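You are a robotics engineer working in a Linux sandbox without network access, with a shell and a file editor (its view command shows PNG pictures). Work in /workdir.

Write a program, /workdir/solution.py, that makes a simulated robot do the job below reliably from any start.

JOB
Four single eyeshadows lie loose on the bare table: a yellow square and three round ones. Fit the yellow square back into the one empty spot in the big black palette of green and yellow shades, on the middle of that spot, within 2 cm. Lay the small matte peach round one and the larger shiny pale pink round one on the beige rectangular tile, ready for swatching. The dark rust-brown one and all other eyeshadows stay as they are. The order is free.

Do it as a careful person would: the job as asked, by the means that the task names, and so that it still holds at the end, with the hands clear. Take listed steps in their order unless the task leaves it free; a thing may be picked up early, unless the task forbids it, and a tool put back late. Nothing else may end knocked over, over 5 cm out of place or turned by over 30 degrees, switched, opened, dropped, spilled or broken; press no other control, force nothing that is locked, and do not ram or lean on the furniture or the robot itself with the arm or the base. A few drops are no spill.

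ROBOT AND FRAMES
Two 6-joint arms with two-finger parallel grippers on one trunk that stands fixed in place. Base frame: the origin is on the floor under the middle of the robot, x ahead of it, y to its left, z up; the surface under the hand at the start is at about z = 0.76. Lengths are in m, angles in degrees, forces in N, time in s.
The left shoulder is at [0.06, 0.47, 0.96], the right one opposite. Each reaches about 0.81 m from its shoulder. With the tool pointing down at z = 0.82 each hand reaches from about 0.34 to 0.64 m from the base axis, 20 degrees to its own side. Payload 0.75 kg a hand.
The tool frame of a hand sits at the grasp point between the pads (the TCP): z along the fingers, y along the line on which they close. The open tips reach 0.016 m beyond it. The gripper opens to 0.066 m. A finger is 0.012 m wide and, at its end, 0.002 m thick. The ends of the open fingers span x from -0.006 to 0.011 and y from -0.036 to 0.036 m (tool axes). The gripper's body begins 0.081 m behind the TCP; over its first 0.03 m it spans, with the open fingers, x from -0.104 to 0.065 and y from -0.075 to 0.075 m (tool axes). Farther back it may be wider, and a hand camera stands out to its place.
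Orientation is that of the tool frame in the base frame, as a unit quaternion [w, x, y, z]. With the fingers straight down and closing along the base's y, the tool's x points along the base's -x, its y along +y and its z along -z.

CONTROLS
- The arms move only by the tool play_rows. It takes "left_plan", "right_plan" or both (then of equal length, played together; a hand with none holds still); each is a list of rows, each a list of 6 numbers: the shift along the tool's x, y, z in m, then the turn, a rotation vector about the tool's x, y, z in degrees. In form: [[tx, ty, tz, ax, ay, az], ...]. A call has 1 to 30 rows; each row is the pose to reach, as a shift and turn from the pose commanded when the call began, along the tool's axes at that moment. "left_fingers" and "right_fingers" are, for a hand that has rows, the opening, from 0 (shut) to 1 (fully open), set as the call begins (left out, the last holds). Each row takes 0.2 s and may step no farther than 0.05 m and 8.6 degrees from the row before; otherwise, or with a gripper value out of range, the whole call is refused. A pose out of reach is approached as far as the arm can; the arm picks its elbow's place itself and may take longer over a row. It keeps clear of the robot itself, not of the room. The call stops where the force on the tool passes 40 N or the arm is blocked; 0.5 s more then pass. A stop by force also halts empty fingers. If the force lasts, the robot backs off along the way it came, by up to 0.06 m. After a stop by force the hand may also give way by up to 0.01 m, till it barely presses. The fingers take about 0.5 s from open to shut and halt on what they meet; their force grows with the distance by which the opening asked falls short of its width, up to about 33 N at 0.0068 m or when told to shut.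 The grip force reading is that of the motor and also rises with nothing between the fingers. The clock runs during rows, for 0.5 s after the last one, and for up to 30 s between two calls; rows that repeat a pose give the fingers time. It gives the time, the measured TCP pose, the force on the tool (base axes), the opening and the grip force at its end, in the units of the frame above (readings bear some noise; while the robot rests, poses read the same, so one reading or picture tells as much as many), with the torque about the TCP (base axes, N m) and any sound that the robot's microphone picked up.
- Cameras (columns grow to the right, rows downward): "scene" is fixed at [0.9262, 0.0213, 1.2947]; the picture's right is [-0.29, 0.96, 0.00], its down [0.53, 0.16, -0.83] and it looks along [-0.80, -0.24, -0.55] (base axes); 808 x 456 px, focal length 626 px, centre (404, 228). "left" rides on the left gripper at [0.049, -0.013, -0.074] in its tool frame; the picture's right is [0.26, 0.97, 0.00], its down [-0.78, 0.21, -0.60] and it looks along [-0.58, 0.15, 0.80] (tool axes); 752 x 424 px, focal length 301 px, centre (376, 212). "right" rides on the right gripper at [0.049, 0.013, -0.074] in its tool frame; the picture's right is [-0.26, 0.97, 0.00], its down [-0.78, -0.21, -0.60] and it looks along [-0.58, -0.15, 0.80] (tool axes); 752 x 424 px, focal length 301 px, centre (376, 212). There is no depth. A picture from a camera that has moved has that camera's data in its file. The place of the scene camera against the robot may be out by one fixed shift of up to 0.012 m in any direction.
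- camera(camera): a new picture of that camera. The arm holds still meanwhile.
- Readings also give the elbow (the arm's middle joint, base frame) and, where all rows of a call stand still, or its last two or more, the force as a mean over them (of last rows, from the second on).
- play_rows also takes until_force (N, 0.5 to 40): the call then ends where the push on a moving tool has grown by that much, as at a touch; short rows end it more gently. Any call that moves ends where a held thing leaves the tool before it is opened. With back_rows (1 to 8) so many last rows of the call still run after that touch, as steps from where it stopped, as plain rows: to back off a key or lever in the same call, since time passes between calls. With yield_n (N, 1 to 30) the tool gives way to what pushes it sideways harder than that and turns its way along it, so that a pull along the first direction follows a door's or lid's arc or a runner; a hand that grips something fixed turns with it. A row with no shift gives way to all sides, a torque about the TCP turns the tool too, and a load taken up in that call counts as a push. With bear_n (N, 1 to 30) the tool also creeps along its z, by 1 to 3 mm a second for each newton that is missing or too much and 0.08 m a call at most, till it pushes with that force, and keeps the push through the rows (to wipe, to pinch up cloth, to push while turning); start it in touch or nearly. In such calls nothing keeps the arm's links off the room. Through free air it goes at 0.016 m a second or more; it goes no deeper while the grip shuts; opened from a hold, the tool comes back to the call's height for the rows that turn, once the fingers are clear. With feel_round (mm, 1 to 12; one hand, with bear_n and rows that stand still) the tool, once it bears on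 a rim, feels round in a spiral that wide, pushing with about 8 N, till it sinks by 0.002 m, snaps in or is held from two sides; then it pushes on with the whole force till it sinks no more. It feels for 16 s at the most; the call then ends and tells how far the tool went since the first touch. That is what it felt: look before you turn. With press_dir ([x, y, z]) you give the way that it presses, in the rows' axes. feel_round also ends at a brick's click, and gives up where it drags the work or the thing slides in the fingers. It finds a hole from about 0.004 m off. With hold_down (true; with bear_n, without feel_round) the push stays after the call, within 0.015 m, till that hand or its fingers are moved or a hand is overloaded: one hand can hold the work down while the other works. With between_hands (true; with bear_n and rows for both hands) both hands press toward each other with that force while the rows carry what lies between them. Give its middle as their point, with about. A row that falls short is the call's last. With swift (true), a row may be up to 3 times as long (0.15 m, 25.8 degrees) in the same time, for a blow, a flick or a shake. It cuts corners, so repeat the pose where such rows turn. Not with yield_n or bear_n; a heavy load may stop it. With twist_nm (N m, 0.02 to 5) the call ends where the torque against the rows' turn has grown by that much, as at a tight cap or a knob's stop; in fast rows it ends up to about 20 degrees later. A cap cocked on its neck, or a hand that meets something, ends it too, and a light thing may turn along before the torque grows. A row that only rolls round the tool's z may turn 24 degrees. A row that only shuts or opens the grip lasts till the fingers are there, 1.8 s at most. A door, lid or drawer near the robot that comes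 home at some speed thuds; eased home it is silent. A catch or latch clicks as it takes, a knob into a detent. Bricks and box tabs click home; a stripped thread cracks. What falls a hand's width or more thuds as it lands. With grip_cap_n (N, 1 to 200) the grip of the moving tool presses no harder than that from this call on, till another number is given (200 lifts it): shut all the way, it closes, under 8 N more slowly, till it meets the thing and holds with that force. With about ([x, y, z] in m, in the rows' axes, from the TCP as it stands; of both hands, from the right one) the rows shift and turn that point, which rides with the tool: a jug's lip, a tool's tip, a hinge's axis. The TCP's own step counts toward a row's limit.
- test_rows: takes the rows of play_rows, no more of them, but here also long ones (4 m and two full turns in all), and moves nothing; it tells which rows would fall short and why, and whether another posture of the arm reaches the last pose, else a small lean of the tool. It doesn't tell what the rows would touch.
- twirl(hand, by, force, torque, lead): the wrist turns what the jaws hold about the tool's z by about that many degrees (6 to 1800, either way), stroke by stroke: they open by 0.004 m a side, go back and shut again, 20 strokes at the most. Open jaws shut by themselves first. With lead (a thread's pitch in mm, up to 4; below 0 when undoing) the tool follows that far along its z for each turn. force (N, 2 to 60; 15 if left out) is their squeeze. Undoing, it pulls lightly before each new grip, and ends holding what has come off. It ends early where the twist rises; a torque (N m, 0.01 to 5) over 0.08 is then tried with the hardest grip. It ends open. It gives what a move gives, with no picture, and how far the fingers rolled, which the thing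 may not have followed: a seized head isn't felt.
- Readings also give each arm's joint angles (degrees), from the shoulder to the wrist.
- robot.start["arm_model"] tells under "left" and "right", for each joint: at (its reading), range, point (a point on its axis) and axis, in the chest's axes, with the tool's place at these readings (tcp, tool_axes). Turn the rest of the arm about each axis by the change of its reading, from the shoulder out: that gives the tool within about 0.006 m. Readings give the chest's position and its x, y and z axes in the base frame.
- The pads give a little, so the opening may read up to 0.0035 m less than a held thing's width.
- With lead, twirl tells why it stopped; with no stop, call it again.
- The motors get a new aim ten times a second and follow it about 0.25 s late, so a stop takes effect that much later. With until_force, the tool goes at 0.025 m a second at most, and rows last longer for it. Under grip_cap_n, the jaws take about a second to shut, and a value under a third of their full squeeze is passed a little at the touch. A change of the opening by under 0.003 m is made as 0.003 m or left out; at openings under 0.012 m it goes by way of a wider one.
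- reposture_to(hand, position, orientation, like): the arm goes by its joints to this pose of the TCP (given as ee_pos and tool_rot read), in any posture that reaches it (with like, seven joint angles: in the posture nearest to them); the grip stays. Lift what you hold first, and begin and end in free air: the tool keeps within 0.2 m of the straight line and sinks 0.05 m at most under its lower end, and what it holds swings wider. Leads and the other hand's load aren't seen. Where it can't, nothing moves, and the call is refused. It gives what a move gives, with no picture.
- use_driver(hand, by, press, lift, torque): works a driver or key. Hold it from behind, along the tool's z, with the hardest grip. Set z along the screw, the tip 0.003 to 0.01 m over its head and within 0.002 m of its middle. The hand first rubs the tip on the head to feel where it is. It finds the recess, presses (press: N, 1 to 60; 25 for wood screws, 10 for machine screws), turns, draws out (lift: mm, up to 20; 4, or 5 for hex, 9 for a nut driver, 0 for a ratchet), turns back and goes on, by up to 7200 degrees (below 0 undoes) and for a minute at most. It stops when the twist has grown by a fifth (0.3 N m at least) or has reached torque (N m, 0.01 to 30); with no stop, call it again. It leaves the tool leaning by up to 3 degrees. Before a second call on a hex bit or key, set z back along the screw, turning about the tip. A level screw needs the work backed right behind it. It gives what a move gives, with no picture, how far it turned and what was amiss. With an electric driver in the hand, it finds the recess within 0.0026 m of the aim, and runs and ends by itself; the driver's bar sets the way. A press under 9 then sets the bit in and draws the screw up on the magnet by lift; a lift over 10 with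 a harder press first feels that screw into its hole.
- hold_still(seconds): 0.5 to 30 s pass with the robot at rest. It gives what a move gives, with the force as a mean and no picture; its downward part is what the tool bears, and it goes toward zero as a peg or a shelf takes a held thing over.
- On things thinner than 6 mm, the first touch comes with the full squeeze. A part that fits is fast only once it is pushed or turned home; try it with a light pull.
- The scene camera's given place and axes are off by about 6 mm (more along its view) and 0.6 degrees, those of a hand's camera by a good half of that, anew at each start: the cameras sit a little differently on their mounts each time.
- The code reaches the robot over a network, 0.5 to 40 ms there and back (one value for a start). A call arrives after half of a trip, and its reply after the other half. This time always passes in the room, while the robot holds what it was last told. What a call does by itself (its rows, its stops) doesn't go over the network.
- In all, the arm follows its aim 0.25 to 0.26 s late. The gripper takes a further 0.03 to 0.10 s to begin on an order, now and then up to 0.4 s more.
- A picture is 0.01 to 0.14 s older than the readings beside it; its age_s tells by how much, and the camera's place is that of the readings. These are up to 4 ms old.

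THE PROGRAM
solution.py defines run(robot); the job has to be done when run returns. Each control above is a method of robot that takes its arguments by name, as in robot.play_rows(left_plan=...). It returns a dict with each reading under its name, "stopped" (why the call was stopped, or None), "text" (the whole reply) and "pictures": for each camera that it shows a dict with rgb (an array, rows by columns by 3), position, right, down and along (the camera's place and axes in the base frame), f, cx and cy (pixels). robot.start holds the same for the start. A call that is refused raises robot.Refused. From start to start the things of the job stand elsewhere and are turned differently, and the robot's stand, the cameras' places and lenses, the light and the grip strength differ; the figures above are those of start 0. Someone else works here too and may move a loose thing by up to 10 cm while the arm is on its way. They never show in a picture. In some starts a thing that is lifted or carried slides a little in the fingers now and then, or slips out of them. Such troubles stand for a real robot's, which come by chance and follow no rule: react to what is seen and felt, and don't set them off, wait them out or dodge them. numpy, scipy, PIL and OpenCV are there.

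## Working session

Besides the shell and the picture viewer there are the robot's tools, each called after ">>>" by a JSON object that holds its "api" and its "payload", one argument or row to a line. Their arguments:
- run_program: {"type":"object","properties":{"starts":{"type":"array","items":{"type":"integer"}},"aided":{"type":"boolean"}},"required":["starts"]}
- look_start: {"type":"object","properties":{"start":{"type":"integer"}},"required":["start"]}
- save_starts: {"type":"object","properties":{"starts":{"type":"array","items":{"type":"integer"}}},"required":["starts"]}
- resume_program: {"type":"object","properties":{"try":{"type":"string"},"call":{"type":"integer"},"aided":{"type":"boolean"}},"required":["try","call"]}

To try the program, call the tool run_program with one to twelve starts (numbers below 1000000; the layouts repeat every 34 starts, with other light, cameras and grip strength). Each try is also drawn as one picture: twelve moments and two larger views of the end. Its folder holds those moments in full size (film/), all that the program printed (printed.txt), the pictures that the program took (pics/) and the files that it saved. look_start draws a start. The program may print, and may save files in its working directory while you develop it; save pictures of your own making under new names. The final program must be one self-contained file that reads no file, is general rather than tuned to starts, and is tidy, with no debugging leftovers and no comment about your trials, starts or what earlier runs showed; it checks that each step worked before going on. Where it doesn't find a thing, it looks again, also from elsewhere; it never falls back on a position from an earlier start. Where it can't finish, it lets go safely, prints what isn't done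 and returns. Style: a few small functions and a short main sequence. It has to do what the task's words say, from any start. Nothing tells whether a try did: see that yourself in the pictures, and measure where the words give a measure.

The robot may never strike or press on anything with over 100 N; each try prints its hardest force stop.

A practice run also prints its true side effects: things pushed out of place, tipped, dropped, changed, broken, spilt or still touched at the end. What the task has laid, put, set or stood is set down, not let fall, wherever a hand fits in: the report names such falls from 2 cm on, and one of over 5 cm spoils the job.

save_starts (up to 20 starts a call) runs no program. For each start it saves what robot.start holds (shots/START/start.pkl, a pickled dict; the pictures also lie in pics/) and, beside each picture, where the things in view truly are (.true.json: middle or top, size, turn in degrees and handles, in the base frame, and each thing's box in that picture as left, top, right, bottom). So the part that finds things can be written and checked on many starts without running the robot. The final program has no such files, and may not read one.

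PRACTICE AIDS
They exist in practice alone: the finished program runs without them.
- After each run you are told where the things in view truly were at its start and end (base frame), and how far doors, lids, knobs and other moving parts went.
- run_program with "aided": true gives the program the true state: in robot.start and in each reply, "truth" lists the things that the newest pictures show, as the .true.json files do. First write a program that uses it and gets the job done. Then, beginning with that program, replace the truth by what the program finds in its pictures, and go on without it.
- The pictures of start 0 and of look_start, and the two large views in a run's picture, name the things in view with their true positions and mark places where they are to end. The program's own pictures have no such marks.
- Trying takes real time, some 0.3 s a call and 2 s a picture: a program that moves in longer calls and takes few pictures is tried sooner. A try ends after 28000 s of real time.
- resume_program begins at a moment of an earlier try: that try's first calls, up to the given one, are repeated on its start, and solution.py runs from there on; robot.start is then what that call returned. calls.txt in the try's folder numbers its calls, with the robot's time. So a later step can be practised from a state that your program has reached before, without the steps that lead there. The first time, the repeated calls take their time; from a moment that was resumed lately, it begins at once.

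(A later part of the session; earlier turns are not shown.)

View /workdir/runs/024_start137/pics/134_right.png

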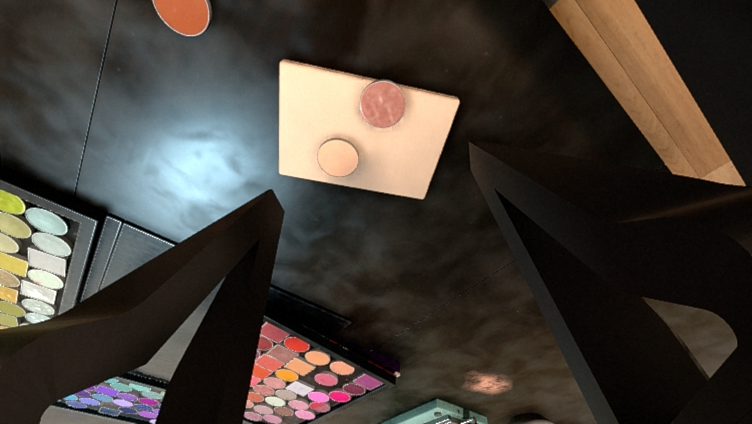

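View /workdir/runs/024_start137/film.png

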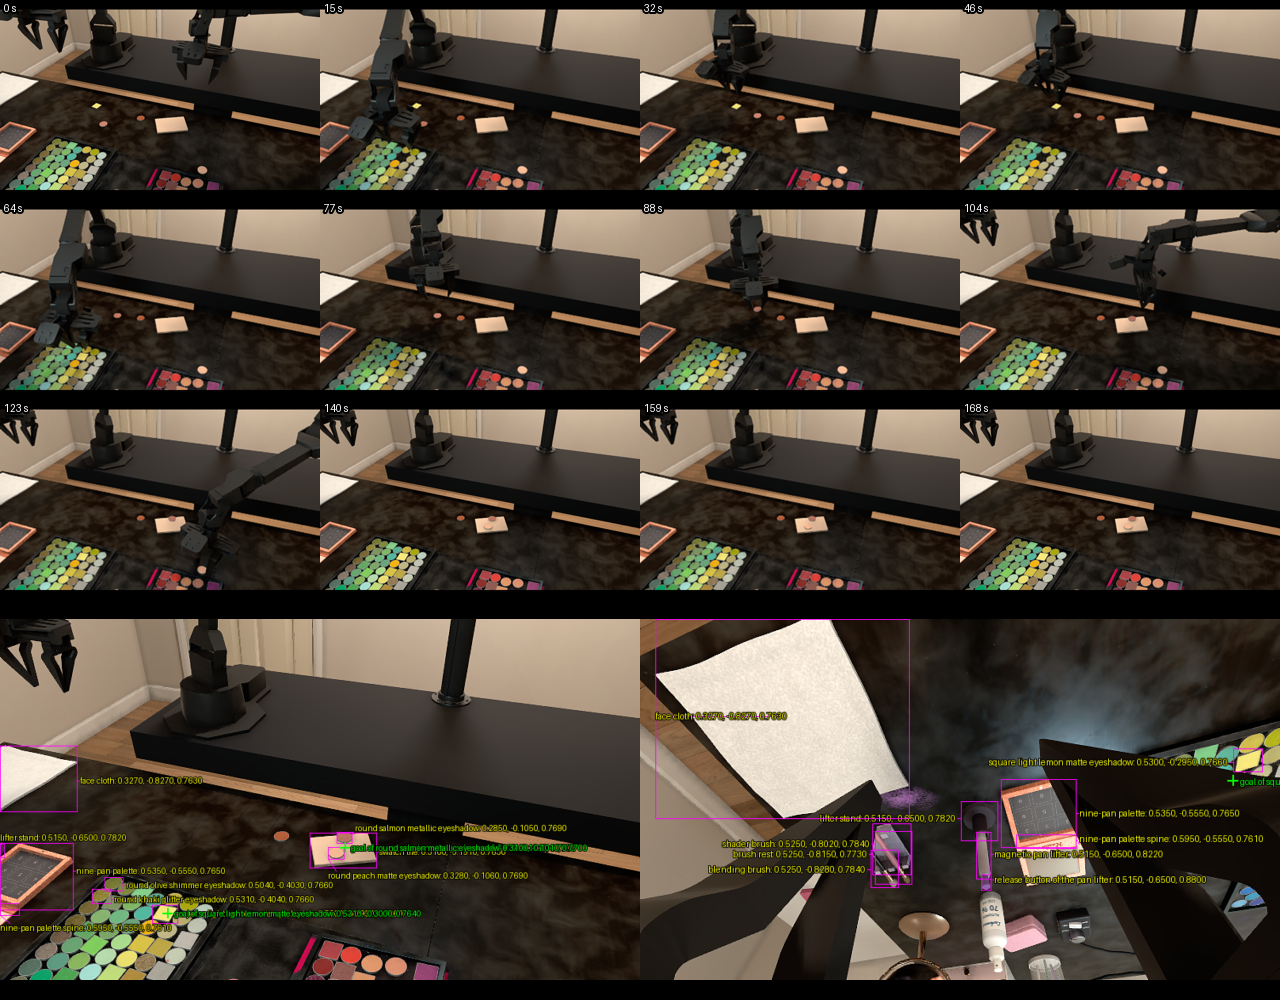

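>>> {"api": "run_program", "payload": {
  "starts": [146,147,148,149,150,151,152,153,154,155,156,157],
  "aided": false
}}

```text
start 146: the program ran to its end; ended at 157 s after 106 calls; force stops 0; side effects: none; picture: runs/025_start146/film.png
truly, at the start (base frame, m): square light lemon matte eyeshadow middle [0.267, -0.309, 0.762], turned 120.0 degrees; gap among the yellow eyeshadows top [0.531, -0.3, 0.764], turned -90.0 degrees; round peach matte eyeshadow middle [0.27, -0.071, 0.762], turned -36.0 degrees; swatch tile middle [0.377, -0.128, 0.763], turned -20.0 degrees; round salmon metallic eyeshadow middle [0.464, -0.121, 0.762], turned -169.0 degrees; round apricot satin eyeshadow middle [0.523, 0.034, 0.785], turned -90.0 degrees; square dusty raspberry satin eyeshadow middle [0.524, 0.07, 0.788], turned -90.0 degrees; round apricot matte eyeshadow middle [0.527, 0.005, 0.782], turned -90.0 degrees; round scarlet matte eyeshadow middle [0.521, -0.023, 0.779], turned -90.0 degrees; square brick satin eyeshadow middle [0.521, -0.05, 0.776], turned -91.0 degrees; round burgundy metallic eyeshadow middle [0.551, 0.07, 0.788], turned -90.0 degrees; round deep watermelon pink matte eyeshadow middle [0.557, 0.036, 0.785], turned -90.0 degrees; square rosewood shimmer eyeshadow middle [0.549, -0.025, 0.779], turned -91.0 degrees; square apricot matte eyeshadow middle [0.557, 0.001, 0.782], turned -91.0 degrees; round brick satin eyeshadow middle [0.547, -0.052, 0.776], turned -90.0 degrees; round dusty rust matte eyeshadow middle [0.31, -0.21, 0.762], turned -90.0 degrees
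truly, at the end (base frame, m): square light lemon matte eyeshadow middle [0.531, -0.295, 0.766], turned 88.0 degrees; gap among the yellow eyeshadows top [0.531, -0.3, 0.764], turned -90.0 degrees; round peach matte eyeshadow middle [0.385, -0.108, 0.769], turned -38.0 degrees; swatch tile middle [0.377, -0.128, 0.763], turned -20.0 degrees; round salmon metallic eyeshadow middle [0.371, -0.146, 0.769], turned -119.0 degrees; release button of the pan lifter middle [0.515, -0.65, 0.88], slid to -0.0 (shut 0.0, open 0.01); recipe board middle [0.32, 0.53, 0.761], turned -90.0 degrees; rubber stamp middle [0.415, 0.48, 0.799], turned -90.0 degrees; magnetic pan lifter middle [0.515, -0.65, 0.822], turned -90.0 degrees; lifter stand middle [0.515, -0.65, 0.782], turned -90.0 degrees; kitchen scale tare button middle [0.504, 0.48, 0.779], slid to -0.0 (shut 0.0, open 0.002); face cloth middle [0.327, -0.827, 0.763], its own corners [[0.224, -0.72, 0.763], [0.219, -0.924, 0.763], [0.424, -0.93, 0.763], [0.43, -0.727, 0.764]], 100% lying open; nine-pan palette middle [0.535, -0.555, 0.765], turned -180.0 degrees; shader brush middle [0.525, -0.802, 0.784], turned 0.0 degrees; kitchen scale middle [0.59, 0.535, 0.769], turned -90.0 degrees; brush rest middle [0.525, -0.815, 0.773], turned -90.0 degrees
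truly, parts that move: kitchen scale tare button slides from 0 (shut) to 2 (open) mm: -0 at the start, -0 to -0 on the way, -0 at the end; nine-pan palette spine turns from 0 (shut) to 90 (open) degrees: -0 at the start, -0 to -0 on the way, -0 at the end; crocodile grain palette lid turns from 0 (shut) to 180 (open) degrees: 180 at the start, 180 to 180 on the way, 180 at the end; release button of the pan lifter slides from 0 (shut) to 10 (open) mm: -0 at the start, -0 to -0 on the way, -0 at the end
Setback: the pan is not where it was
Done.

start 147: the program ran to its end; ended at 196 s after 146 calls; force stops 0; side effects: none; picture: runs/025_start147/film.png
truly, at the start (base frame, m): square light lemon matte eyeshadow middle [0.38, -0.438, 0.762], turned -56.0 degrees; gap among the yellow eyeshadows top [0.531, -0.3, 0.764], turned -90.0 degrees; round peach matte eyeshadow middle [0.334, 0.005, 0.762], turned 6.0 degrees; swatch tile middle [0.327, -0.119, 0.763], turned -95.0 degrees; round salmon metallic eyeshadow middle [0.356, -0.284, 0.762], turned -22.0 degrees; round dusty rust matte eyeshadow middle [0.31, -0.21, 0.762], turned -90.0 degrees; round scarlet matte eyeshadow middle [0.521, -0.023, 0.779], turned -90.0 degrees; square brick satin eyeshadow middle [0.521, -0.05, 0.776], turned -91.0 degrees; round apricot matte eyeshadow middle [0.527, 0.005, 0.782], turned -90.0 degrees; round olive shimmer eyeshadow middle [0.504, -0.403, 0.766], turned -90.0 degrees; round apricot satin eyeshadow middle [0.523, 0.034, 0.785], turned -90.0 degrees; round olive satin eyeshadow middle [0.507, -0.376, 0.766], turned -90.0 degrees; square fern green matte eyeshadow middle [0.503, -0.35, 0.766], turned -90.0 degrees; square dusty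 raspberry satin eyeshadow middle [0.524, 0.07, 0.788], turned -90.0 degrees; round brick satin eyeshadow middle [0.547, -0.052, 0.776], turned -90.0 degrees; square rosewood shimmer eyeshadow middle [0.549, -0.025, 0.779], turned -91.0 degrees
truly, at the end (base frame, m): square light lemon matte eyeshadow middle [0.531, -0.295, 0.766], turned -91.0 degrees; gap among the yellow eyeshadows top [0.531, -0.3, 0.764], turned -90.0 degrees; round peach matte eyeshadow middle [0.346, -0.119, 0.769], turned -2.0 degrees; swatch tile middle [0.326, -0.119, 0.763], turned -95.0 degrees; round salmon metallic eyeshadow middle [0.307, -0.117, 0.769], turned 2.0 degrees; release button of the pan lifter middle [0.515, -0.65, 0.88], slid to -0.0 (shut 0.0, open 0.01); recipe board middle [0.32, 0.53, 0.761], turned -90.0 degrees; rubber stamp middle [0.415, 0.48, 0.799], turned -90.0 degrees; magnetic pan lifter middle [0.515, -0.65, 0.822], turned -90.0 degrees; lifter stand middle [0.515, -0.65, 0.782], turned -90.0 degrees; kitchen scale tare button middle [0.504, 0.48, 0.779], slid to -0.0 (shut 0.0, open 0.002); face cloth middle [0.327, -0.827, 0.763], its own corners [[0.224, -0.72, 0.763], [0.219, -0.924, 0.763], [0.424, -0.93, 0.763], [0.43, -0.727, 0.764]], 100% lying open; nine-pan palette middle [0.535, -0.555, 0.765], turned -180.0 degrees; shader brush middle [0.525, -0.802, 0.784], turned 0.0 degrees; kitchen scale middle [0.59, 0.535, 0.769], turned -90.0 degrees; brush rest middle [0.525, -0.815, 0.773], turned -90.0 degrees
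truly, parts that move: kitchen scale tare button slides from 0 (shut) to 2 (open) mm: -0 at the start, -0 to -0 on the way, -0 at the end; nine-pan palette spine turns from 0 (shut) to 90 (open) degrees: -0 at the start, -0 to -0 on the way, -0 at the end; release button of the pan lifter slides from 0 (shut) to 10 (open) mm: -0 at the start, -0 to -0 on the way, -0 at the end
Setback: stopped in row 5 (right hand): the held thing left the tool; the commanded pose is now the measured one
Setback: the pan was not gripped
Done.

start 148: the program ran to its end; ended at 182 s after 127 calls; force stops 0; side effects: none; picture: runs/025_start148/film.png
truly, at the start (base frame, m): square light lemon matte eyeshadow middle [0.341, -0.268, 0.762], turned 27.0 degrees; gap among the yellow eyeshadows top [0.531, -0.3, 0.764], turned -90.0 degrees; round peach matte eyeshadow middle [0.393, 0.078, 0.762], turned -100.0 degrees; swatch tile middle [0.367, -0.135, 0.763], turned -134.0 degrees; round salmon metallic eyeshadow middle [0.373, -0.354, 0.762], turned 146.0 degrees; square fern green matte eyeshadow middle [0.503, -0.35, 0.766], turned -90.0 degrees; round olive shimmer eyeshadow middle [0.504, -0.403, 0.766], turned -90.0 degrees; round olive satin eyeshadow middle [0.507, -0.376, 0.766], turned -90.0 degrees; round dusty rust matte eyeshadow middle [0.31, -0.21, 0.762], turned -90.0 degrees; round mustard satin eyeshadow middle [0.503, -0.298, 0.766], turned -90.0 degrees; round jade satin eyeshadow middle [0.513, -0.323, 0.766], turned -90.0 degrees; round khaki glitter eyeshadow middle [0.531, -0.404, 0.766], turned -90.0 degrees; round leaf green satin eyeshadow middle [0.53, -0.349, 0.766], turned -90.0 degrees; round chartreuse shimmer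 eyeshadow middle [0.503, -0.272, 0.766], turned -90.0 degrees; square moss matte eyeshadow middle [0.537, -0.376, 0.766], turned -81.0 degrees; round jade satin eyeshadow middle [0.54, -0.323, 0.766], turned -90.0 degrees
truly, at the end (base frame, m): square light lemon matte eyeshadow middle [0.53, -0.294, 0.766], turned 1.0 degrees; gap among the yellow eyeshadows top [0.531, -0.3, 0.764], turned -90.0 degrees; round peach matte eyeshadow middle [0.381, -0.148, 0.769], turned -134.0 degrees; swatch tile middle [0.366, -0.134, 0.763], turned -134.0 degrees; round salmon metallic eyeshadow middle [0.351, -0.12, 0.769], turned 175.0 degrees; release button of the pan lifter middle [0.515, -0.65, 0.88], slid to -0.0 (shut 0.0, open 0.01); magnetic pan lifter middle [0.515, -0.65, 0.822], turned -90.0 degrees; lifter stand middle [0.515, -0.65, 0.782], turned -90.0 degrees; face cloth middle [0.327, -0.827, 0.763], its own corners [[0.224, -0.72, 0.763], [0.219, -0.924, 0.763], [0.424, -0.93, 0.763], [0.43, -0.727, 0.764]], 100% lying open; nine-pan palette middle [0.535, -0.555, 0.765], turned -180.0 degrees; shader brush middle [0.525, -0.802, 0.784], turned 0.0 degrees; brush rest middle [0.525, -0.815, 0.773], turned -90.0 degrees; blending brush middle [0.525, -0.827, 0.784], turned 0.0 degrees; round olive shimmer eyeshadow middle [0.504, -0.403, 0.766], turned -90.0 degrees; nine-pan palette spine middle [0.595, -0.555, 0.761], turned to -0.0 degrees (shut 0.0, open 90.0); round khaki glitter eyeshadow middle [0.531, -0.404, 0.766], turned -90.0 degrees
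truly, parts that move: release button of the pan lifter slides from 0 (shut) to 10 (open) mm: -0 at the start, -0 to -0 on the way, -0 at the end; nine-pan palette spine turns from 0 (shut) to 90 (open) degrees: -0 at the start, -0 to -0 on the way, -0 at the end
Done.

start 149: the program ran to its end; ended at 136 s after 99 calls; force stops 0; side effects: none; picture: runs/025_start149/film.png
truly, at the start (base frame, m): square light lemon matte eyeshadow middle [0.359, -0.311, 0.762], turned 79.0 degrees; gap among the yellow eyeshadows top [0.531, -0.3, 0.764], turned -90.0 degrees; round peach matte eyeshadow middle [0.375, -0.009, 0.762], turned 176.0 degrees; swatch tile middle [0.412, -0.204, 0.763], turned -13.0 degrees; round salmon metallic eyeshadow middle [0.41, -0.385, 0.762], turned 65.0 degrees; round dusty rust matte eyeshadow middle [0.31, -0.21, 0.762], turned -90.0 degrees; square brick satin eyeshadow middle [0.521, -0.05, 0.776], turned -91.0 degrees; round scarlet matte eyeshadow middle [0.521, -0.024, 0.779], turned -90.0 degrees; round apricot matte eyeshadow middle [0.527, 0.005, 0.782], turned -90.0 degrees; round olive shimmer eyeshadow middle [0.504, -0.403, 0.766], turned -90.0 degrees; round apricot satin eyeshadow middle [0.523, 0.034, 0.785], turned -90.0 degrees; round olive satin eyeshadow middle [0.507, -0.377, 0.766], turned -90.0 degrees; square fern green matte eyeshadow middle [0.503, -0.35, 0.766], turned -90.0 degrees; round brick satin eyeshadow middle [0.547, -0.052, 0.776], turned -90.0 degrees; square rosewood shimmer eyeshadow middle [0.549, -0.025, 0.779], turned -91.0 degrees; square dusty raspberry satin eyeshadow middle [0.524, 0.07, 0.788], turned -90.0 degrees
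truly, at the end (base frame, m): square light lemon matte eyeshadow middle [0.531, -0.295, 0.766], turned 89.0 degrees; gap among the yellow eyeshadows top [0.531, -0.3, 0.764], turned -90.0 degrees; round peach matte eyeshadow middle [0.41, -0.222, 0.769], turned 154.0 degrees; swatch tile middle [0.412, -0.204, 0.763], turned -13.0 degrees; round salmon metallic eyeshadow middle [0.418, -0.184, 0.769], turned 91.0 degrees; release button of the pan lifter middle [0.515, -0.65, 0.88], slid to -0.0 (shut 0.0, open 0.01); recipe board middle [0.32, 0.53, 0.761], turned -90.0 degrees; magnetic pan lifter middle [0.515, -0.65, 0.822], turned -90.0 degrees; rubber stamp middle [0.415, 0.48, 0.799], turned -90.0 degrees; lifter stand middle [0.515, -0.65, 0.782], turned -90.0 degrees; face cloth middle [0.327, -0.827, 0.763], its own corners [[0.224, -0.72, 0.763], [0.219, -0.924, 0.763], [0.424, -0.93, 0.763], [0.429, -0.727, 0.764]], 100% lying open; kitchen scale tare button middle [0.504, 0.48, 0.779], slid to -0.0 (shut 0.0, open 0.002); nine-pan palette middle [0.535, -0.555, 0.765], turned 180.0 degrees; shader brush middle [0.525, -0.802, 0.784], turned 0.0 degrees; kitchen scale middle [0.59, 0.535, 0.769], turned -90.0 degrees; round olive shimmer eyeshadow middle [0.504, -0.403, 0.766], turned -90.0 degrees
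truly, parts that move: kitchen scale tare button slides from 0 (shut) to 2 (open) mm: -0 at the start, -0 to -0 on the way, -0 at the end; nine-pan palette spine turns from 0 (shut) to 90 (open) degrees: -0 at the start, -0 to -0 on the way, -0 at the end; release button of the pan lifter slides from 0 (shut) to 10 (open) mm: -0 at the start, -0 to -0 on the way, -0 at the end
Done.

start 150: the program ran to its end; ended at 161 s after 107 calls; force stops 0; side effects: none; picture: runs/025_start150/film.png
truly, at the start (base frame, m): square light lemon matte eyeshadow middle [0.3, -0.142, 0.762], turned 119.0 degrees; gap among the yellow eyeshadows top [0.531, -0.2, 0.764], turned -90.0 degrees; round peach matte eyeshadow middle [0.445, 0.037, 0.762], turned -123.0 degrees; swatch tile middle [0.366, -0.034, 0.763], turned 180.0 degrees; round salmon metallic eyeshadow middle [0.365, -0.113, 0.762], turned 78.0 degrees; round scarlet matte eyeshadow middle [0.521, 0.076, 0.779], turned -90.0 degrees; square brick satin eyeshadow middle [0.521, 0.05, 0.776], turned -91.0 degrees; round apricot matte eyeshadow middle [0.527, 0.105, 0.782], turned -90.0 degrees; round dusty rust matte eyeshadow middle [0.31, -0.11, 0.762], turned -90.0 degrees; round apricot satin eyeshadow middle [0.523, 0.134, 0.785], turned -90.0 degrees; round brick satin eyeshadow middle [0.547, 0.048, 0.776], turned -90.0 degrees; square rosewood shimmer eyeshadow middle [0.549, 0.075, 0.779], turned -91.0 degrees; square dusty raspberry satin eyeshadow middle [0.524, 0.17, 0.788], turned -90.0 degrees; square apricot matte eyeshadow middle [0.557, 0.101, 0.782], turned -91.0 degrees; round deep watermelon pink matte eyeshadow middle [0.557, 0.135, 0.785], turned -90.0 degrees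; round burgundy metallic eyeshadow middle [0.551, 0.17, 0.788], turned -90.0 degrees
truly, at the end (base frame, m): square light lemon matte eyeshadow middle [0.53, -0.196, 0.766], turned 90.0 degrees; gap among the yellow eyeshadows top [0.531, -0.2, 0.764], turned -90.0 degrees; round peach matte eyeshadow middle [0.367, -0.056, 0.769], turned -135.0 degrees; swatch tile middle [0.366, -0.034, 0.763], turned 180.0 degrees; round salmon metallic eyeshadow middle [0.366, -0.014, 0.769], turned 94.0 degrees; release button of the pan lifter middle [0.515, -0.55, 0.88], slid to -0.0 (shut 0.0, open 0.01); face cloth middle [0.327, -0.727, 0.763], its own corners [[0.224, -0.62, 0.763], [0.219, -0.824, 0.763], [0.424, -0.83, 0.763], [0.429, -0.627, 0.764]], 100% lying open; magnetic pan lifter middle [0.515, -0.55, 0.822], turned -90.0 degrees; lifter stand middle [0.515, -0.55, 0.782], turned -90.0 degrees; shader brush middle [0.525, -0.702, 0.784], turned 0.0 degrees; brush rest middle [0.525, -0.715, 0.773], turned -90.0 degrees; blending brush middle [0.525, -0.728, 0.784], turned 0.0 degrees; nine-pan palette middle [0.535, -0.455, 0.765], turned 180.0 degrees; nine-pan palette spine middle [0.595, -0.455, 0.761], turned to -0.0 degrees (shut 0.0, open 90.0); button of the alcohol mister middle [0.725, -0.585, 0.883], slid to -0.0 (shut 0.0, open 0.006); round olive shimmer eyeshadow middle [0.504, -0.303, 0.766], turned -90.0 degrees
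truly, parts that move: release button of the pan lifter slides from 0 (shut) to 10 (open) mm: -0 at the start, -0 to -0 on the way, -0 at the end; kitchen scale tare button slides from 0 (shut) to 2 (open) mm: -0 at the start, -0 to -0 on the way, -0 at the end; nine-pan palette spine turns from 0 (shut) to 90 (open) degrees: -0 at the start, -0 to -0 on the way, -0 at the end; crocodile grain palette lid turns from 0 (shut) to 180 (open) degrees: 180 at the start, 180 to 180 on the way, 180 at the end; patchwork palette spine turns from 0 (shut) to 90 (open) degrees: 0.6 at the start, 0.6 to 0.6 on the way, 0.6 at the end; nine-pan palette lid turns from 0 (shut) to 180 (open) degrees: 180 at the start, 180 to 180 on the way, 180 at the end; shuttle of the pan press slides from 0 (shut) to 60 (open) mm: 60 at the start, 60 to 60 on the way, 60 at the end; button of the alcohol mister slides from 0 (shut) to 6 (open) mm: -0 at the start, -0 to -0 on the way, -0 at the end
Setback: the pan is not where it was
Done.

start 151: the program ran to its end; ended at 144 s after 99 calls; force stops 0; side effects: none; picture: runs/025_start151/film.png
truly, at the start (base frame, m): square light lemon matte eyeshadow middle [0.364, -0.297, 0.762], turned 144.0 degrees; gap among the yellow eyeshadows top [0.531, -0.3, 0.764], turned -90.0 degrees; round peach matte eyeshadow middle [0.353, -0.01, 0.762], turned -16.0 degrees; swatch tile middle [0.334, -0.129, 0.763], turned -166.0 degrees; round salmon metallic eyeshadow middle [0.362, -0.257, 0.762], turned -135.0 degrees; round olive shimmer eyeshadow middle [0.504, -0.403, 0.766], turned -90.0 degrees; round olive satin eyeshadow middle [0.507, -0.376, 0.766], turned -90.0 degrees; release button of the pan lifter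 middle [0.515, -0.65, 0.88], slid to -0.0 (shut 0.0, open 0.01); round khaki glitter eyeshadow middle [0.531, -0.404, 0.766], turned -90.0 degrees; square fern green matte eyeshadow middle [0.503, -0.35, 0.766], turned -90.0 degrees; square moss matte eyeshadow middle [0.537, -0.376, 0.766], turned -81.0 degrees; round leaf green satin eyeshadow middle [0.53, -0.349, 0.766], turned -90.0 degrees; round olive metallic eyeshadow middle [0.557, -0.403, 0.766], turned -90.0 degrees; round jade satin eyeshadow middle [0.513, -0.323, 0.766], turned -90.0 degrees; nine-pan palette middle [0.535, -0.555, 0.765], turned -180.0 degrees; round dusty rust matte eyeshadow middle [0.31, -0.21, 0.762], turned -90.0 degrees
truly, at the end (base frame, m): square light lemon matte eyeshadow middle [0.531, -0.295, 0.766], turned 90.0 degrees; gap among the yellow eyeshadows top [0.531, -0.3, 0.764], turned -90.0 degrees; round peach matte eyeshadow middle [0.341, -0.146, 0.769], turned -23.0 degrees; swatch tile middle [0.335, -0.13, 0.763], turned -166.0 degrees; round salmon metallic eyeshadow middle [0.33, -0.11, 0.769], turned -115.0 degrees; release button of the pan lifter middle [0.515, -0.65, 0.88], slid to -0.0 (shut 0.0, open 0.01); recipe board middle [0.32, 0.53, 0.761], turned -90.0 degrees; magnetic pan lifter middle [0.515, -0.65, 0.822], turned -90.0 degrees; rubber stamp middle [0.415, 0.48, 0.799], turned -90.0 degrees; lifter stand middle [0.515, -0.65, 0.782], turned -90.0 degrees; face cloth middle [0.327, -0.827, 0.763], its own corners [[0.224, -0.72, 0.763], [0.219, -0.924, 0.763], [0.424, -0.93, 0.763], [0.43, -0.727, 0.764]], 100% lying open; nine-pan palette middle [0.535, -0.555, 0.765], turned -180.0 degrees; shader brush middle [0.525, -0.802, 0.784], turned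 0.0 degrees; kitchen scale middle [0.59, 0.535, 0.769], turned -90.0 degrees; brush rest middle [0.525, -0.815, 0.773], turned -90.0 degrees; round olive shimmer eyeshadow middle [0.504, -0.403, 0.766], turned -90.0 degrees
truly, parts that move: release button of the pan lifter slides from 0 (shut) to 10 (open) mm: -0 at the start, -0 to -0 on the way, -0 at the end; nine-pan palette spine turns from 0 (shut) to 90 (open) degrees: -0 at the start, -0 to -0 on the way, -0 at the end
Done.

start 152: the program ran to its end; ended at 161 s after 107 calls; force stops 0; side effects: none; picture: runs/025_start152/film.png
truly, at the start (base frame, m): square light lemon matte eyeshadow middle [0.311, -0.297, 0.762], turned 148.0 degrees; gap among the yellow eyeshadows top [0.531, -0.3, 0.764], turned -90.0 degrees; round peach matte eyeshadow middle [0.331, -0.073, 0.762], turned 50.0 degrees; swatch tile middle [0.407, -0.068, 0.763], turned 165.0 degrees; round salmon metallic eyeshadow middle [0.387, -0.214, 0.762], turned 68.0 degrees; round dusty rust matte eyeshadow middle [0.31, -0.21, 0.762], turned -90.0 degrees; round scarlet matte eyeshadow middle [0.521, -0.023, 0.779], turned -90.0 degrees; square brick satin eyeshadow middle [0.521, -0.05, 0.776], turned -91.0 degrees; round apricot matte eyeshadow middle [0.527, 0.005, 0.782], turned -90.0 degrees; round apricot satin eyeshadow middle [0.523, 0.034, 0.785], turned -90.0 degrees; square fern green matte eyeshadow middle [0.503, -0.35, 0.766], turned -90.0 degrees; round olive satin eyeshadow middle [0.507, -0.376, 0.766], turned -90.0 degrees; round olive shimmer eyeshadow middle [0.504, -0.403, 0.766], turned -90.0 degrees; square dusty raspberry satin eyeshadow middle [0.524, 0.07, 0.788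], turned -90.0 degrees; round brick satin eyeshadow middle [0.547, -0.052, 0.776], turned -90.0 degrees; square rosewood shimmer eyeshadow middle [0.549, -0.025, 0.779], turned -91.0 degrees
truly, at the end (base frame, m): square light lemon matte eyeshadow middle [0.531, -0.295, 0.766], turned 90.0 degrees; gap among the yellow eyeshadows top [0.531, -0.3, 0.764], turned -90.0 degrees; round peach matte eyeshadow middle [0.402, -0.097, 0.769], turned 43.0 degrees; swatch tile middle [0.408, -0.069, 0.763], turned 165.0 degrees; round salmon metallic eyeshadow middle [0.412, -0.054, 0.769], turned 83.0 degrees; release button of the pan lifter middle [0.515, -0.65, 0.88], slid to -0.0 (shut 0.0, open 0.01); magnetic pan lifter middle [0.515, -0.65, 0.822], turned -90.0 degrees; rubber stamp middle [0.415, 0.48, 0.799], turned -90.0 degrees; lifter stand middle [0.515, -0.65, 0.782], turned -90.0 degrees; face cloth middle [0.327, -0.827, 0.763], its own corners [[0.224, -0.72, 0.763], [0.219, -0.924, 0.763], [0.424, -0.93, 0.763], [0.43, -0.727, 0.764]], 100% lying open; nine-pan palette middle [0.535, -0.555, 0.765], turned -180.0 degrees; shader brush middle [0.525, -0.802, 0.784], turned 0.0 degrees; kitchen scale middle [0.59, 0.535, 0.769], turned -90.0 degrees; round olive shimmer eyeshadow middle [0.504, -0.403, 0.766], turned -90.0 degrees; brush rest middle [0.525, -0.815, 0.773], turned -90.0 degrees; nine-pan palette spine middle [0.595, -0.555, 0.761], turned to -0.0 degrees (shut 0.0, open 90.0)
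truly, parts that move: release button of the pan lifter slides from 0 (shut) to 10 (open) mm: -0 at the start, -0 to -0 on the way, -0 at the end; nine-pan palette spine turns from 0 (shut) to 90 (open) degrees: -0 at the start, -0 to -0 on the way, -0 at the end
Setback: the pan is not where it was
Done.

start 153: the program ran to its end; ended at 140 s after 101 calls; force stops 0; side effects: none; picture: runs/025_start153/film.png
truly, at the start (base frame, m): square light lemon matte eyeshadow middle [0.404, -0.222, 0.762], turned -56.0 degrees; gap among the yellow eyeshadows top [0.531, -0.3, 0.764], turned -90.0 degrees; round peach matte eyeshadow middle [0.338, -0.044, 0.762], turned -111.0 degrees; swatch tile middle [0.301, -0.131, 0.763], turned 146.0 degrees; round salmon metallic eyeshadow middle [0.288, -0.276, 0.762], turned -3.0 degrees; round dusty rust matte eyeshadow middle [0.31, -0.21, 0.762], turned -90.0 degrees; square brick satin eyeshadow middle [0.521, -0.05, 0.776], turned -91.0 degrees; round scarlet matte eyeshadow middle [0.521, -0.024, 0.779], turned -90.0 degrees; round apricot matte eyeshadow middle [0.527, 0.005, 0.782], turned -90.0 degrees; round apricot satin eyeshadow middle [0.523, 0.034, 0.785], turned -90.0 degrees; square dusty raspberry satin eyeshadow middle [0.524, 0.07, 0.788], turned -90.0 degrees; round brick satin eyeshadow middle [0.547, -0.052, 0.776], turned -90.0 degrees; square rosewood shimmer eyeshadow middle [0.549, -0.025, 0.779], turned -91.0 degrees; square apricot matte eyeshadow middle [0.557, 0.001, 0.782], turned -91.0 degrees; round olive shimmer eyeshadow middle [0.504, -0.403, 0.766], turned -90.0 degrees; round deep watermelon pink matte eyeshadow middle [0.557, 0.035, 0.785], turned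 -90.0 degrees
truly, at the end (base frame, m): square light lemon matte eyeshadow middle [0.531, -0.295, 0.766], turned -91.0 degrees; gap among the yellow eyeshadows top [0.531, -0.3, 0.764], turned -90.0 degrees; round peach matte eyeshadow middle [0.289, -0.156, 0.769], turned -114.0 degrees; swatch tile middle [0.301, -0.131, 0.763], turned 146.0 degrees; round salmon metallic eyeshadow middle [0.31, -0.121, 0.769], turned 8.0 degrees; release button of the pan lifter middle [0.515, -0.65, 0.88], slid to -0.0 (shut 0.0, open 0.01); magnetic pan lifter middle [0.515, -0.65, 0.822], turned -90.0 degrees; rubber stamp middle [0.415, 0.48, 0.799], turned -90.0 degrees; lifter stand middle [0.515, -0.65, 0.782], turned -90.0 degrees; face cloth middle [0.327, -0.827, 0.763], its own corners [[0.224, -0.72, 0.763], [0.219, -0.924, 0.763], [0.424, -0.93, 0.763], [0.429, -0.727, 0.764]], 100% lying open; nine-pan palette middle [0.535, -0.555, 0.765], turned 180.0 degrees; shader brush middle [0.525, -0.802, 0.784], turned 0.0 degrees; kitchen scale middle [0.59, 0.535, 0.769], turned -90.0 degrees; brush rest middle [0.525, -0.815, 0.773], turned -90.0 degrees; round olive shimmer eyeshadow middle [0.504, -0.403, 0.766], turned -90.0 degrees; nine-pan palette spine middle [0.595, -0.555, 0.761], turned to -0.0 degrees (shut 0.0, open 90.0)
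truly, parts that move: nine-pan palette spine turns from 0 (shut) to 90 (open) degrees: -0 at the start, -0 to -0 on the way, -0 at the end; release button of the pan lifter slides from 0 (shut) to 10 (open) mm: -0 at the start, -0 to -0 on the way, -0 at the end
Done.

start 154: the program ran to its end; ended at 162 s after 116 calls; force stops 0; side effects: none; picture: runs/025_start154/film.png
truly, at the start (base frame, m): square light lemon matte eyeshadow middle [0.364, -0.228, 0.762], turned 37.0 degrees; gap among the yellow eyeshadows top [0.531, -0.3, 0.764], turned -90.0 degrees; round peach matte eyeshadow middle [0.414, 0.023, 0.762], turned -79.0 degrees; swatch tile middle [0.315, -0.112, 0.763], turned -120.0 degrees; round salmon metallic eyeshadow middle [0.358, -0.319, 0.762], turned 73.0 degrees; round olive shimmer eyeshadow middle [0.504, -0.403, 0.766], turned -90.0 degrees; round olive satin eyeshadow middle [0.507, -0.377, 0.766], turned -90.0 degrees; square fern green matte eyeshadow middle [0.503, -0.35, 0.766], turned -90.0 degrees; round khaki glitter eyeshadow middle [0.531, -0.404, 0.766], turned -90.0 degrees; square moss matte eyeshadow middle [0.537, -0.376, 0.766], turned -81.0 degrees; round leaf green satin eyeshadow middle [0.53, -0.35, 0.766], turned -90.0 degrees; round jade satin eyeshadow middle [0.513, -0.323, 0.766], turned -90.0 degrees; round mustard satin eyeshadow middle [0.503, -0.299, 0.766], turned -90.0 degrees; round olive metallic eyeshadow middle [0.557, -0.404, 0.766], turned -90.0 degrees; round jade satin eyeshadow middle [0.54, -0.323, 0.766], turned -90.0 degrees; round fern green satin eyeshadow middle [0.557, -0.352, 0.766], turned -90.0 degrees
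truly, at the end (base frame, m): square light lemon matte eyeshadow middle [0.529, -0.297, 0.766], turned -1.0 degrees; gap among the yellow eyeshadows top [0.531, -0.3, 0.764], turned -90.0 degrees; round peach matte eyeshadow middle [0.334, -0.123, 0.769], turned -81.0 degrees; swatch tile middle [0.314, -0.111, 0.763], turned -120.0 degrees; round salmon metallic eyeshadow middle [0.298, -0.102, 0.769], turned 102.0 degrees; release button of the pan lifter middle [0.515, -0.65, 0.88], slid to -0.0 (shut 0.0, open 0.01); recipe board middle [0.32, 0.53, 0.761], turned -90.0 degrees; magnetic pan lifter middle [0.515, -0.65, 0.822], turned -90.0 degrees; rubber stamp middle [0.415, 0.48, 0.799], turned -90.0 degrees; lifter stand middle [0.515, -0.65, 0.782], turned -90.0 degrees; face cloth middle [0.327, -0.827, 0.763], its own corners [[0.224, -0.72, 0.763], [0.219, -0.924, 0.763], [0.424, -0.93, 0.763], [0.429, -0.727, 0.764]], 100% lying open; nine-pan palette middle [0.535, -0.555, 0.765], turned 180.0 degrees; shader brush middle [0.525, -0.802, 0.784], turned 0.0 degrees; kitchen scale middle [0.59, 0.535, 0.769], turned -90.0 degrees; round olive shimmer eyeshadow middle [0.504, -0.403, 0.766], turned -90.0 degrees; nine-pan palette spine middle [0.595, -0.555, 0.761], turned to -0.0 degrees (shut 0.0, open 90.0)
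truly, parts that move: nine-pan palette spine turns from 0 (shut) to 90 (open) degrees: -0 at the start, -0 to -0 on the way, -0 at the end; release button of the pan lifter slides from 0 (shut) to 10 (open) mm: -0 at the start, -0 to -0 on the way, -0 at the end
Setback: the pan is not where it was
Done.

start 155: the program ran to its end; ended at 178 s after 113 calls; force stops 0; side effects: none; picture: runs/025_start155/film.png
truly, at the start (base frame, m): square light lemon matte eyeshadow middle [0.404, -0.248, 0.762], turned 163.0 degrees; gap among the yellow eyeshadows top [0.531, -0.3, 0.764], turned -90.0 degrees; round peach matte eyeshadow middle [0.3, 0.038, 0.762], turned 146.0 degrees; swatch tile middle [0.311, -0.093, 0.763], turned 61.0 degrees; round salmon metallic eyeshadow middle [0.405, -0.383, 0.762], turned -175.0 degrees; round dusty rust matte eyeshadow middle [0.31, -0.21, 0.762], turned -90.0 degrees; round scarlet matte eyeshadow middle [0.521, -0.023, 0.779], turned -90.0 degrees; square brick satin eyeshadow middle [0.521, -0.05, 0.776], turned -91.0 degrees; round apricot satin eyeshadow middle [0.523, 0.034, 0.785], turned -90.0 degrees; round apricot matte eyeshadow middle [0.527, 0.005, 0.782], turned -90.0 degrees; square dusty raspberry satin eyeshadow middle [0.524, 0.07, 0.788], turned -90.0 degrees; square rosewood shimmer eyeshadow middle [0.549, -0.025, 0.779], turned -91.0 degrees; round brick satin eyeshadow middle [0.547, -0.052, 0.776], turned -90.0 degrees; square apricot matte eyeshadow middle [0.557, 0.001, 0.782], turned -91.0 degrees; round deep watermelon pink matte eyeshadow middle [0.557, 0.036, 0.785], turned -90.0 degrees; square fern green matte eyeshadow middle [0.503, -0.35, 0.766], turned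 -90.0 degrees
truly, at the end (base frame, m): square light lemon matte eyeshadow middle [0.533, -0.295, 0.766], turned 85.0 degrees; gap among the yellow eyeshadows top [0.531, -0.3, 0.764], turned -90.0 degrees; round peach matte eyeshadow middle [0.331, -0.101, 0.769], turned 135.0 degrees; swatch tile middle [0.312, -0.094, 0.763], turned 61.0 degrees; round salmon metallic eyeshadow middle [0.295, -0.083, 0.769], turned -129.0 degrees; release button of the pan lifter middle [0.515, -0.65, 0.88], slid to -0.0 (shut 0.0, open 0.01); rubber stamp middle [0.415, 0.48, 0.799], turned -90.0 degrees; magnetic pan lifter middle [0.515, -0.65, 0.822], turned -90.0 degrees; lifter stand middle [0.515, -0.65, 0.782], turned -90.0 degrees; face cloth middle [0.327, -0.827, 0.763], its own corners [[0.224, -0.72, 0.763], [0.219, -0.924, 0.763], [0.424, -0.93, 0.763], [0.43, -0.727, 0.764]], 100% lying open; nine-pan palette middle [0.535, -0.555, 0.765], turned -180.0 degrees; shader brush middle [0.525, -0.802, 0.784], turned 0.0 degrees; kitchen scale middle [0.59, 0.535, 0.769], turned -90.0 degrees; round olive shimmer eyeshadow middle [0.504, -0.403, 0.766], turned -90.0 degrees; nine-pan palette spine middle [0.595, -0.555, 0.761], turned to -0.0 degrees (shut 0.0, open 90.0); brush rest middle [0.525, -0.815, 0.773], turned -90.0 degrees
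truly, parts that move: release button of the pan lifter slides from 0 (shut) to 10 (open) mm: -0 at the start, -0 to -0 on the way, -0 at the end; nine-pan palette spine turns from 0 (shut) to 90 (open) degrees: -0 at the start, -0 to -0 on the way, -0 at the end
Setback: the pan is not where it was
Setback: stopped in row 18 (right hand): the held thing left the tool; the commanded pose is now the measured one
Done.

start 156: the program ran to its end; ended at 145 s after 94 calls; force stops 0; side effects: none; picture: runs/025_start156/film.png
truly, at the start (base frame, m): square light lemon matte eyeshadow middle [0.295, -0.336, 0.762], turned 77.0 degrees; gap among the yellow eyeshadows top [0.531, -0.3, 0.764], turned -90.0 degrees; round peach matte eyeshadow middle [0.458, 0.008, 0.762], turned 163.0 degrees; swatch tile middle [0.294, -0.11, 0.763], turned 88.0 degrees; round salmon metallic eyeshadow middle [0.391, -0.239, 0.762], turned -42.0 degrees; round dusty rust matte eyeshadow middle [0.31, -0.21, 0.762], turned -90.0 degrees; round scarlet matte eyeshadow middle [0.521, -0.024, 0.779], turned -90.0 degrees; square brick satin eyeshadow middle [0.521, -0.05, 0.776], turned -91.0 degrees; round apricot satin eyeshadow middle [0.523, 0.034, 0.785], turned -90.0 degrees; round apricot matte eyeshadow middle [0.527, 0.005, 0.782], turned -90.0 degrees; square dusty raspberry satin eyeshadow middle [0.524, 0.07, 0.788], turned -90.0 degrees; square rosewood shimmer eyeshadow middle [0.549, -0.025, 0.779], turned -91.0 degrees; round brick satin eyeshadow middle [0.547, -0.052, 0.776], turned -90.0 degrees; square apricot matte eyeshadow middle [0.557, 0.001, 0.782], turned -91.0 degrees; round deep watermelon pink matte eyeshadow middle [0.557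, 0.035, 0.785], turned -90.0 degrees; round burgundy metallic eyeshadow middle [0.551, 0.07, 0.788], turned -90.0 degrees
truly, at the end (base frame, m): square light lemon matte eyeshadow middle [0.53, -0.295, 0.766], turned 90.0 degrees; gap among the yellow eyeshadows top [0.531, -0.3, 0.764], turned -90.0 degrees; round peach matte eyeshadow middle [0.315, -0.108, 0.769], turned 114.0 degrees; swatch tile middle [0.294, -0.11, 0.763], turned 88.0 degrees; round salmon metallic eyeshadow middle [0.275, -0.11, 0.769], turned -17.0 degrees; release button of the pan lifter middle [0.515, -0.65, 0.88], slid to -0.0 (shut 0.0, open 0.01); recipe board middle [0.32, 0.53, 0.761], turned -90.0 degrees; magnetic pan lifter middle [0.515, -0.65, 0.822], turned -90.0 degrees; rubber stamp middle [0.415, 0.48, 0.799], turned -90.0 degrees; lifter stand middle [0.515, -0.65, 0.782], turned -90.0 degrees; face cloth middle [0.327, -0.827, 0.763], its own corners [[0.224, -0.72, 0.763], [0.219, -0.924, 0.763], [0.424, -0.93, 0.763], [0.429, -0.727, 0.764]], 100% lying open; kitchen scale tare button middle [0.504, 0.48, 0.779], slid to -0.0 (shut 0.0, open 0.002); nine-pan palette middle [0.535, -0.555, 0.765], turned 180.0 degrees; shader brush middle [0.525, -0.802, 0.784], turned 0.0 degrees; kitchen scale middle [0.59, 0.535, 0.769], turned -90.0 degrees; brush rest middle [0.525, -0.815, 0.773], turned -90.0 degrees
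truly, parts that move: kitchen scale tare button slides from 0 (shut) to 2 (open) mm: -0 at the start, -0 to -0 on the way, -0 at the end; nine-pan palette spine turns from 0 (shut) to 90 (open) degrees: -0 at the start, -0 to -0 on the way, -0 at the end; release button of the pan lifter slides from 0 (shut) to 10 (open) mm: -0 at the start, -0 to -0 on the way, -0 at the end
Done.

start 157: the program ran to its end; ended at 150 s after 99 calls; force stops 0; side effects: none; picture: runs/025_start157/film.png
truly, at the start (base frame, m): square light lemon matte eyeshadow middle [0.306, -0.295, 0.762], turned 168.0 degrees; gap among the yellow eyeshadows top [0.531, -0.3, 0.764], turned -90.0 degrees; round peach matte eyeshadow middle [0.276, 0.013, 0.762], turned 174.0 degrees; swatch tile middle [0.421, -0.012, 0.763], turned -171.0 degrees; round salmon metallic eyeshadow middle [0.339, -0.275, 0.762], turned 165.0 degrees; round dusty rust matte eyeshadow middle [0.31, -0.21, 0.762], turned -90.0 degrees; round scarlet matte eyeshadow middle [0.521, -0.024, 0.779], turned -90.0 degrees; round apricot satin eyeshadow middle [0.523, 0.034, 0.785], turned -90.0 degrees; round apricot matte eyeshadow middle [0.527, 0.005, 0.782], turned -90.0 degrees; square brick satin eyeshadow middle [0.521, -0.05, 0.776], turned -91.0 degrees; square dusty raspberry satin eyeshadow middle [0.524, 0.07, 0.788], turned -90.0 degrees; round olive shimmer eyeshadow middle [0.504, -0.403, 0.766], turned -90.0 degrees; round olive satin eyeshadow middle [0.507, -0.377, 0.766], turned -90.0 degrees; square fern green matte eyeshadow middle [0.503, -0.35, 0.766], turned -90.0 degrees; square rosewood shimmer eyeshadow middle [0.549, -0.025, 0.779], turned -91.0 degrees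; round brick satin eyeshadow middle [0.547, -0.052, 0.776], turned -90.0 degrees
truly, at the end (base frame, m): square light lemon matte eyeshadow middle [0.531, -0.295, 0.766], turned 92.0 degrees; gap among the yellow eyeshadows top [0.531, -0.3, 0.764], turned -90.0 degrees; round peach matte eyeshadow middle [0.411, -0.036, 0.769], turned 160.0 degrees; swatch tile middle [0.421, -0.014, 0.763], turned -172.0 degrees; round salmon metallic eyeshadow middle [0.417, 0.005, 0.769], turned -179.0 degrees; release button of the pan lifter middle [0.515, -0.65, 0.88], slid to -0.0 (shut 0.0, open 0.01); magnetic pan lifter middle [0.515, -0.65, 0.822], turned -90.0 degrees; rubber stamp middle [0.415, 0.48, 0.799], turned -90.0 degrees; lifter stand middle [0.515, -0.65, 0.782], turned -90.0 degrees; face cloth middle [0.327, -0.827, 0.763], its own corners [[0.224, -0.72, 0.763], [0.219, -0.924, 0.763], [0.424, -0.93, 0.763], [0.429, -0.727, 0.764]], 100% lying open; nine-pan palette middle [0.535, -0.555, 0.765], turned 180.0 degrees; shader brush middle [0.525, -0.802, 0.784], turned 0.0 degrees; kitchen scale middle [0.59, 0.535, 0.769], turned -90.0 degrees; brush rest middle [0.525, -0.815, 0.773], turned -90.0 degrees; round olive shimmer eyeshadow middle [0.504, -0.403, 0.766], turned -90.0 degrees; nine-pan palette spine middle [0.595, -0.555, 0.761], turned to -0.0 degrees (shut 0.0, open 90.0)
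truly, parts that move: release button of the pan lifter slides from 0 (shut) to 10 (open) mm: -0 at the start, -0 to -0 on the way, -0 at the end; nine-pan palette spine turns from 0 (shut) to 90 (open) degrees: -0 at the start, -0 to -0 on the way, -0 at the end
Done.
```

```bash
cd /workdir && cat > tmp/final_check2.py <<'E'
import numpy as np
R={146:((.531,-.295),(.531,-.3),(.385,-.108),(.371,-.146),(.377,-.128),-20),
147:((.531,-.295),(.531,-.3),(.346,-.119),(.307,-.117),(.326,-.119),-95),
148:((.53,-.294),(.531,-.3),(.381,-.148),(.351,-.12),(.366,-.134),-134),
149:((.531,-.295),(.531,-.3),(.41,-.222),(.418,-.184),(.412,-.204),-13),
150:((.53,-.196),(.531,-.2),(.367,-.056),(.366,-.014),(.366,-.034),180),
151:((.531,-.295),(.531,-.3),(.341,-.146),(.33,-.11),(.335,-.13),-166),
152:((.531,-.295),(.531,-.3),(.402,-.097),(.412,-.054),(.408,-.069),165),
153:((.531,-.295),(.531,-.3),(.289,-.156),(.31,-.121),(.301,-.131),146),
154:((.529,-.297),(.531,-.3),(.334,-.123),(.298,-.102),(.314,-.111),-120),
155:((.533,-.295),(.531,-.3),(.331,-.101),(.295,-.083),(.312,-.094),61),
156:((.53,-.295),(.531,-.3),(.315,-.108),(.275,-.11),(.294,-.11),88),
157:((.531,-.295),(.531,-.3),(.411,-.036),(.417,.005),(.421,-.014),-172)}
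for s,(sq,g,a,b,t,y) in R.items():
    y=np.radians(y);M=np.array([[np.cos(y),np.sin(y)],[-np.sin(y),np.cos(y)]])
    loc=[M@(np.array(p[:2])-t) for p in (a,b)]
    print(s,'square off %.1f mm'%(1000*np.linalg.norm(np.array(sq[:2])-g)),'rim margins',[round(1000*(np.min(np.array([.035,.05])-abs(l))-.013)) for l in loc])
E
python tmp/final_check2.py
grep -h Setback runs/02[45]_start*/printed.txt | sed 's/row [0-9]*/row N/' | sort | uniq -c
for k in "left the tool" "not gripped" "not where"; do echo "$k: $(grep -l "$k" runs/02[45]_start*/printed.txt | sed 's/.*start//; s/\/.*//' | tr '\n' ' ')"; done
for d in runs/02[45]_start*; do cmp -s $d/solution.py solution.py || echo differs $d; done
python - <<'E'
from PIL import Image
import glob
tiles=[]
for d in sorted(glob.glob('/workdir/runs/025_start*')):
    p=sorted(glob.glob(d+'/pics/*.png'))
    hand=[x for x in p if 'scene' not in x]
    tiles.append([Image.open(x).convert('RGB').resize((376,212)) for x in (hand[-2],hand[-1])])
W=Image.new('RGB',(376*4,212*6))
for i,t in enumerate(tiles):
    for j,im in enumerate(t): W.paste(im,(376*((i%2)*2+j),212*(i//2)))
W.save('/workdir/tmp/final_ends.png')
E
```

```text
146 square off 5.0 mm rim margins [15, 18]
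147 square off 5.0 mm rim margins [17, 18]
148 square off 6.1 mm rim margins [16, 16]
149 square off 5.0 mm rim margins [19, 16]
150 square off 4.1 mm rim margins [15, 17]
151 square off 5.0 mm rim margins [20, 16]
152 square off 5.0 mm rim margins [8, 21]
153 square off 5.0 mm rim margins [10, 20]
154 square off 3.6 mm rim margins [14, 19]
155 square off 5.4 mm rim margins [17, 17]
156 square off 5.1 mm rim margins [16, 18]
157 square off 5.0 mm rim margins [9, 18]
      6 Setback: stopped in row N (right hand): the held thing left the tool; the commanded pose is now the measured one
      8 Setback: the pan is not where it was
      3 Setback: the pan was not gripped
left the tool: 136 137 144 147 155 
not gripped: 135 144 147 
not where: 134 135 138 146 150 152 154 155 
```

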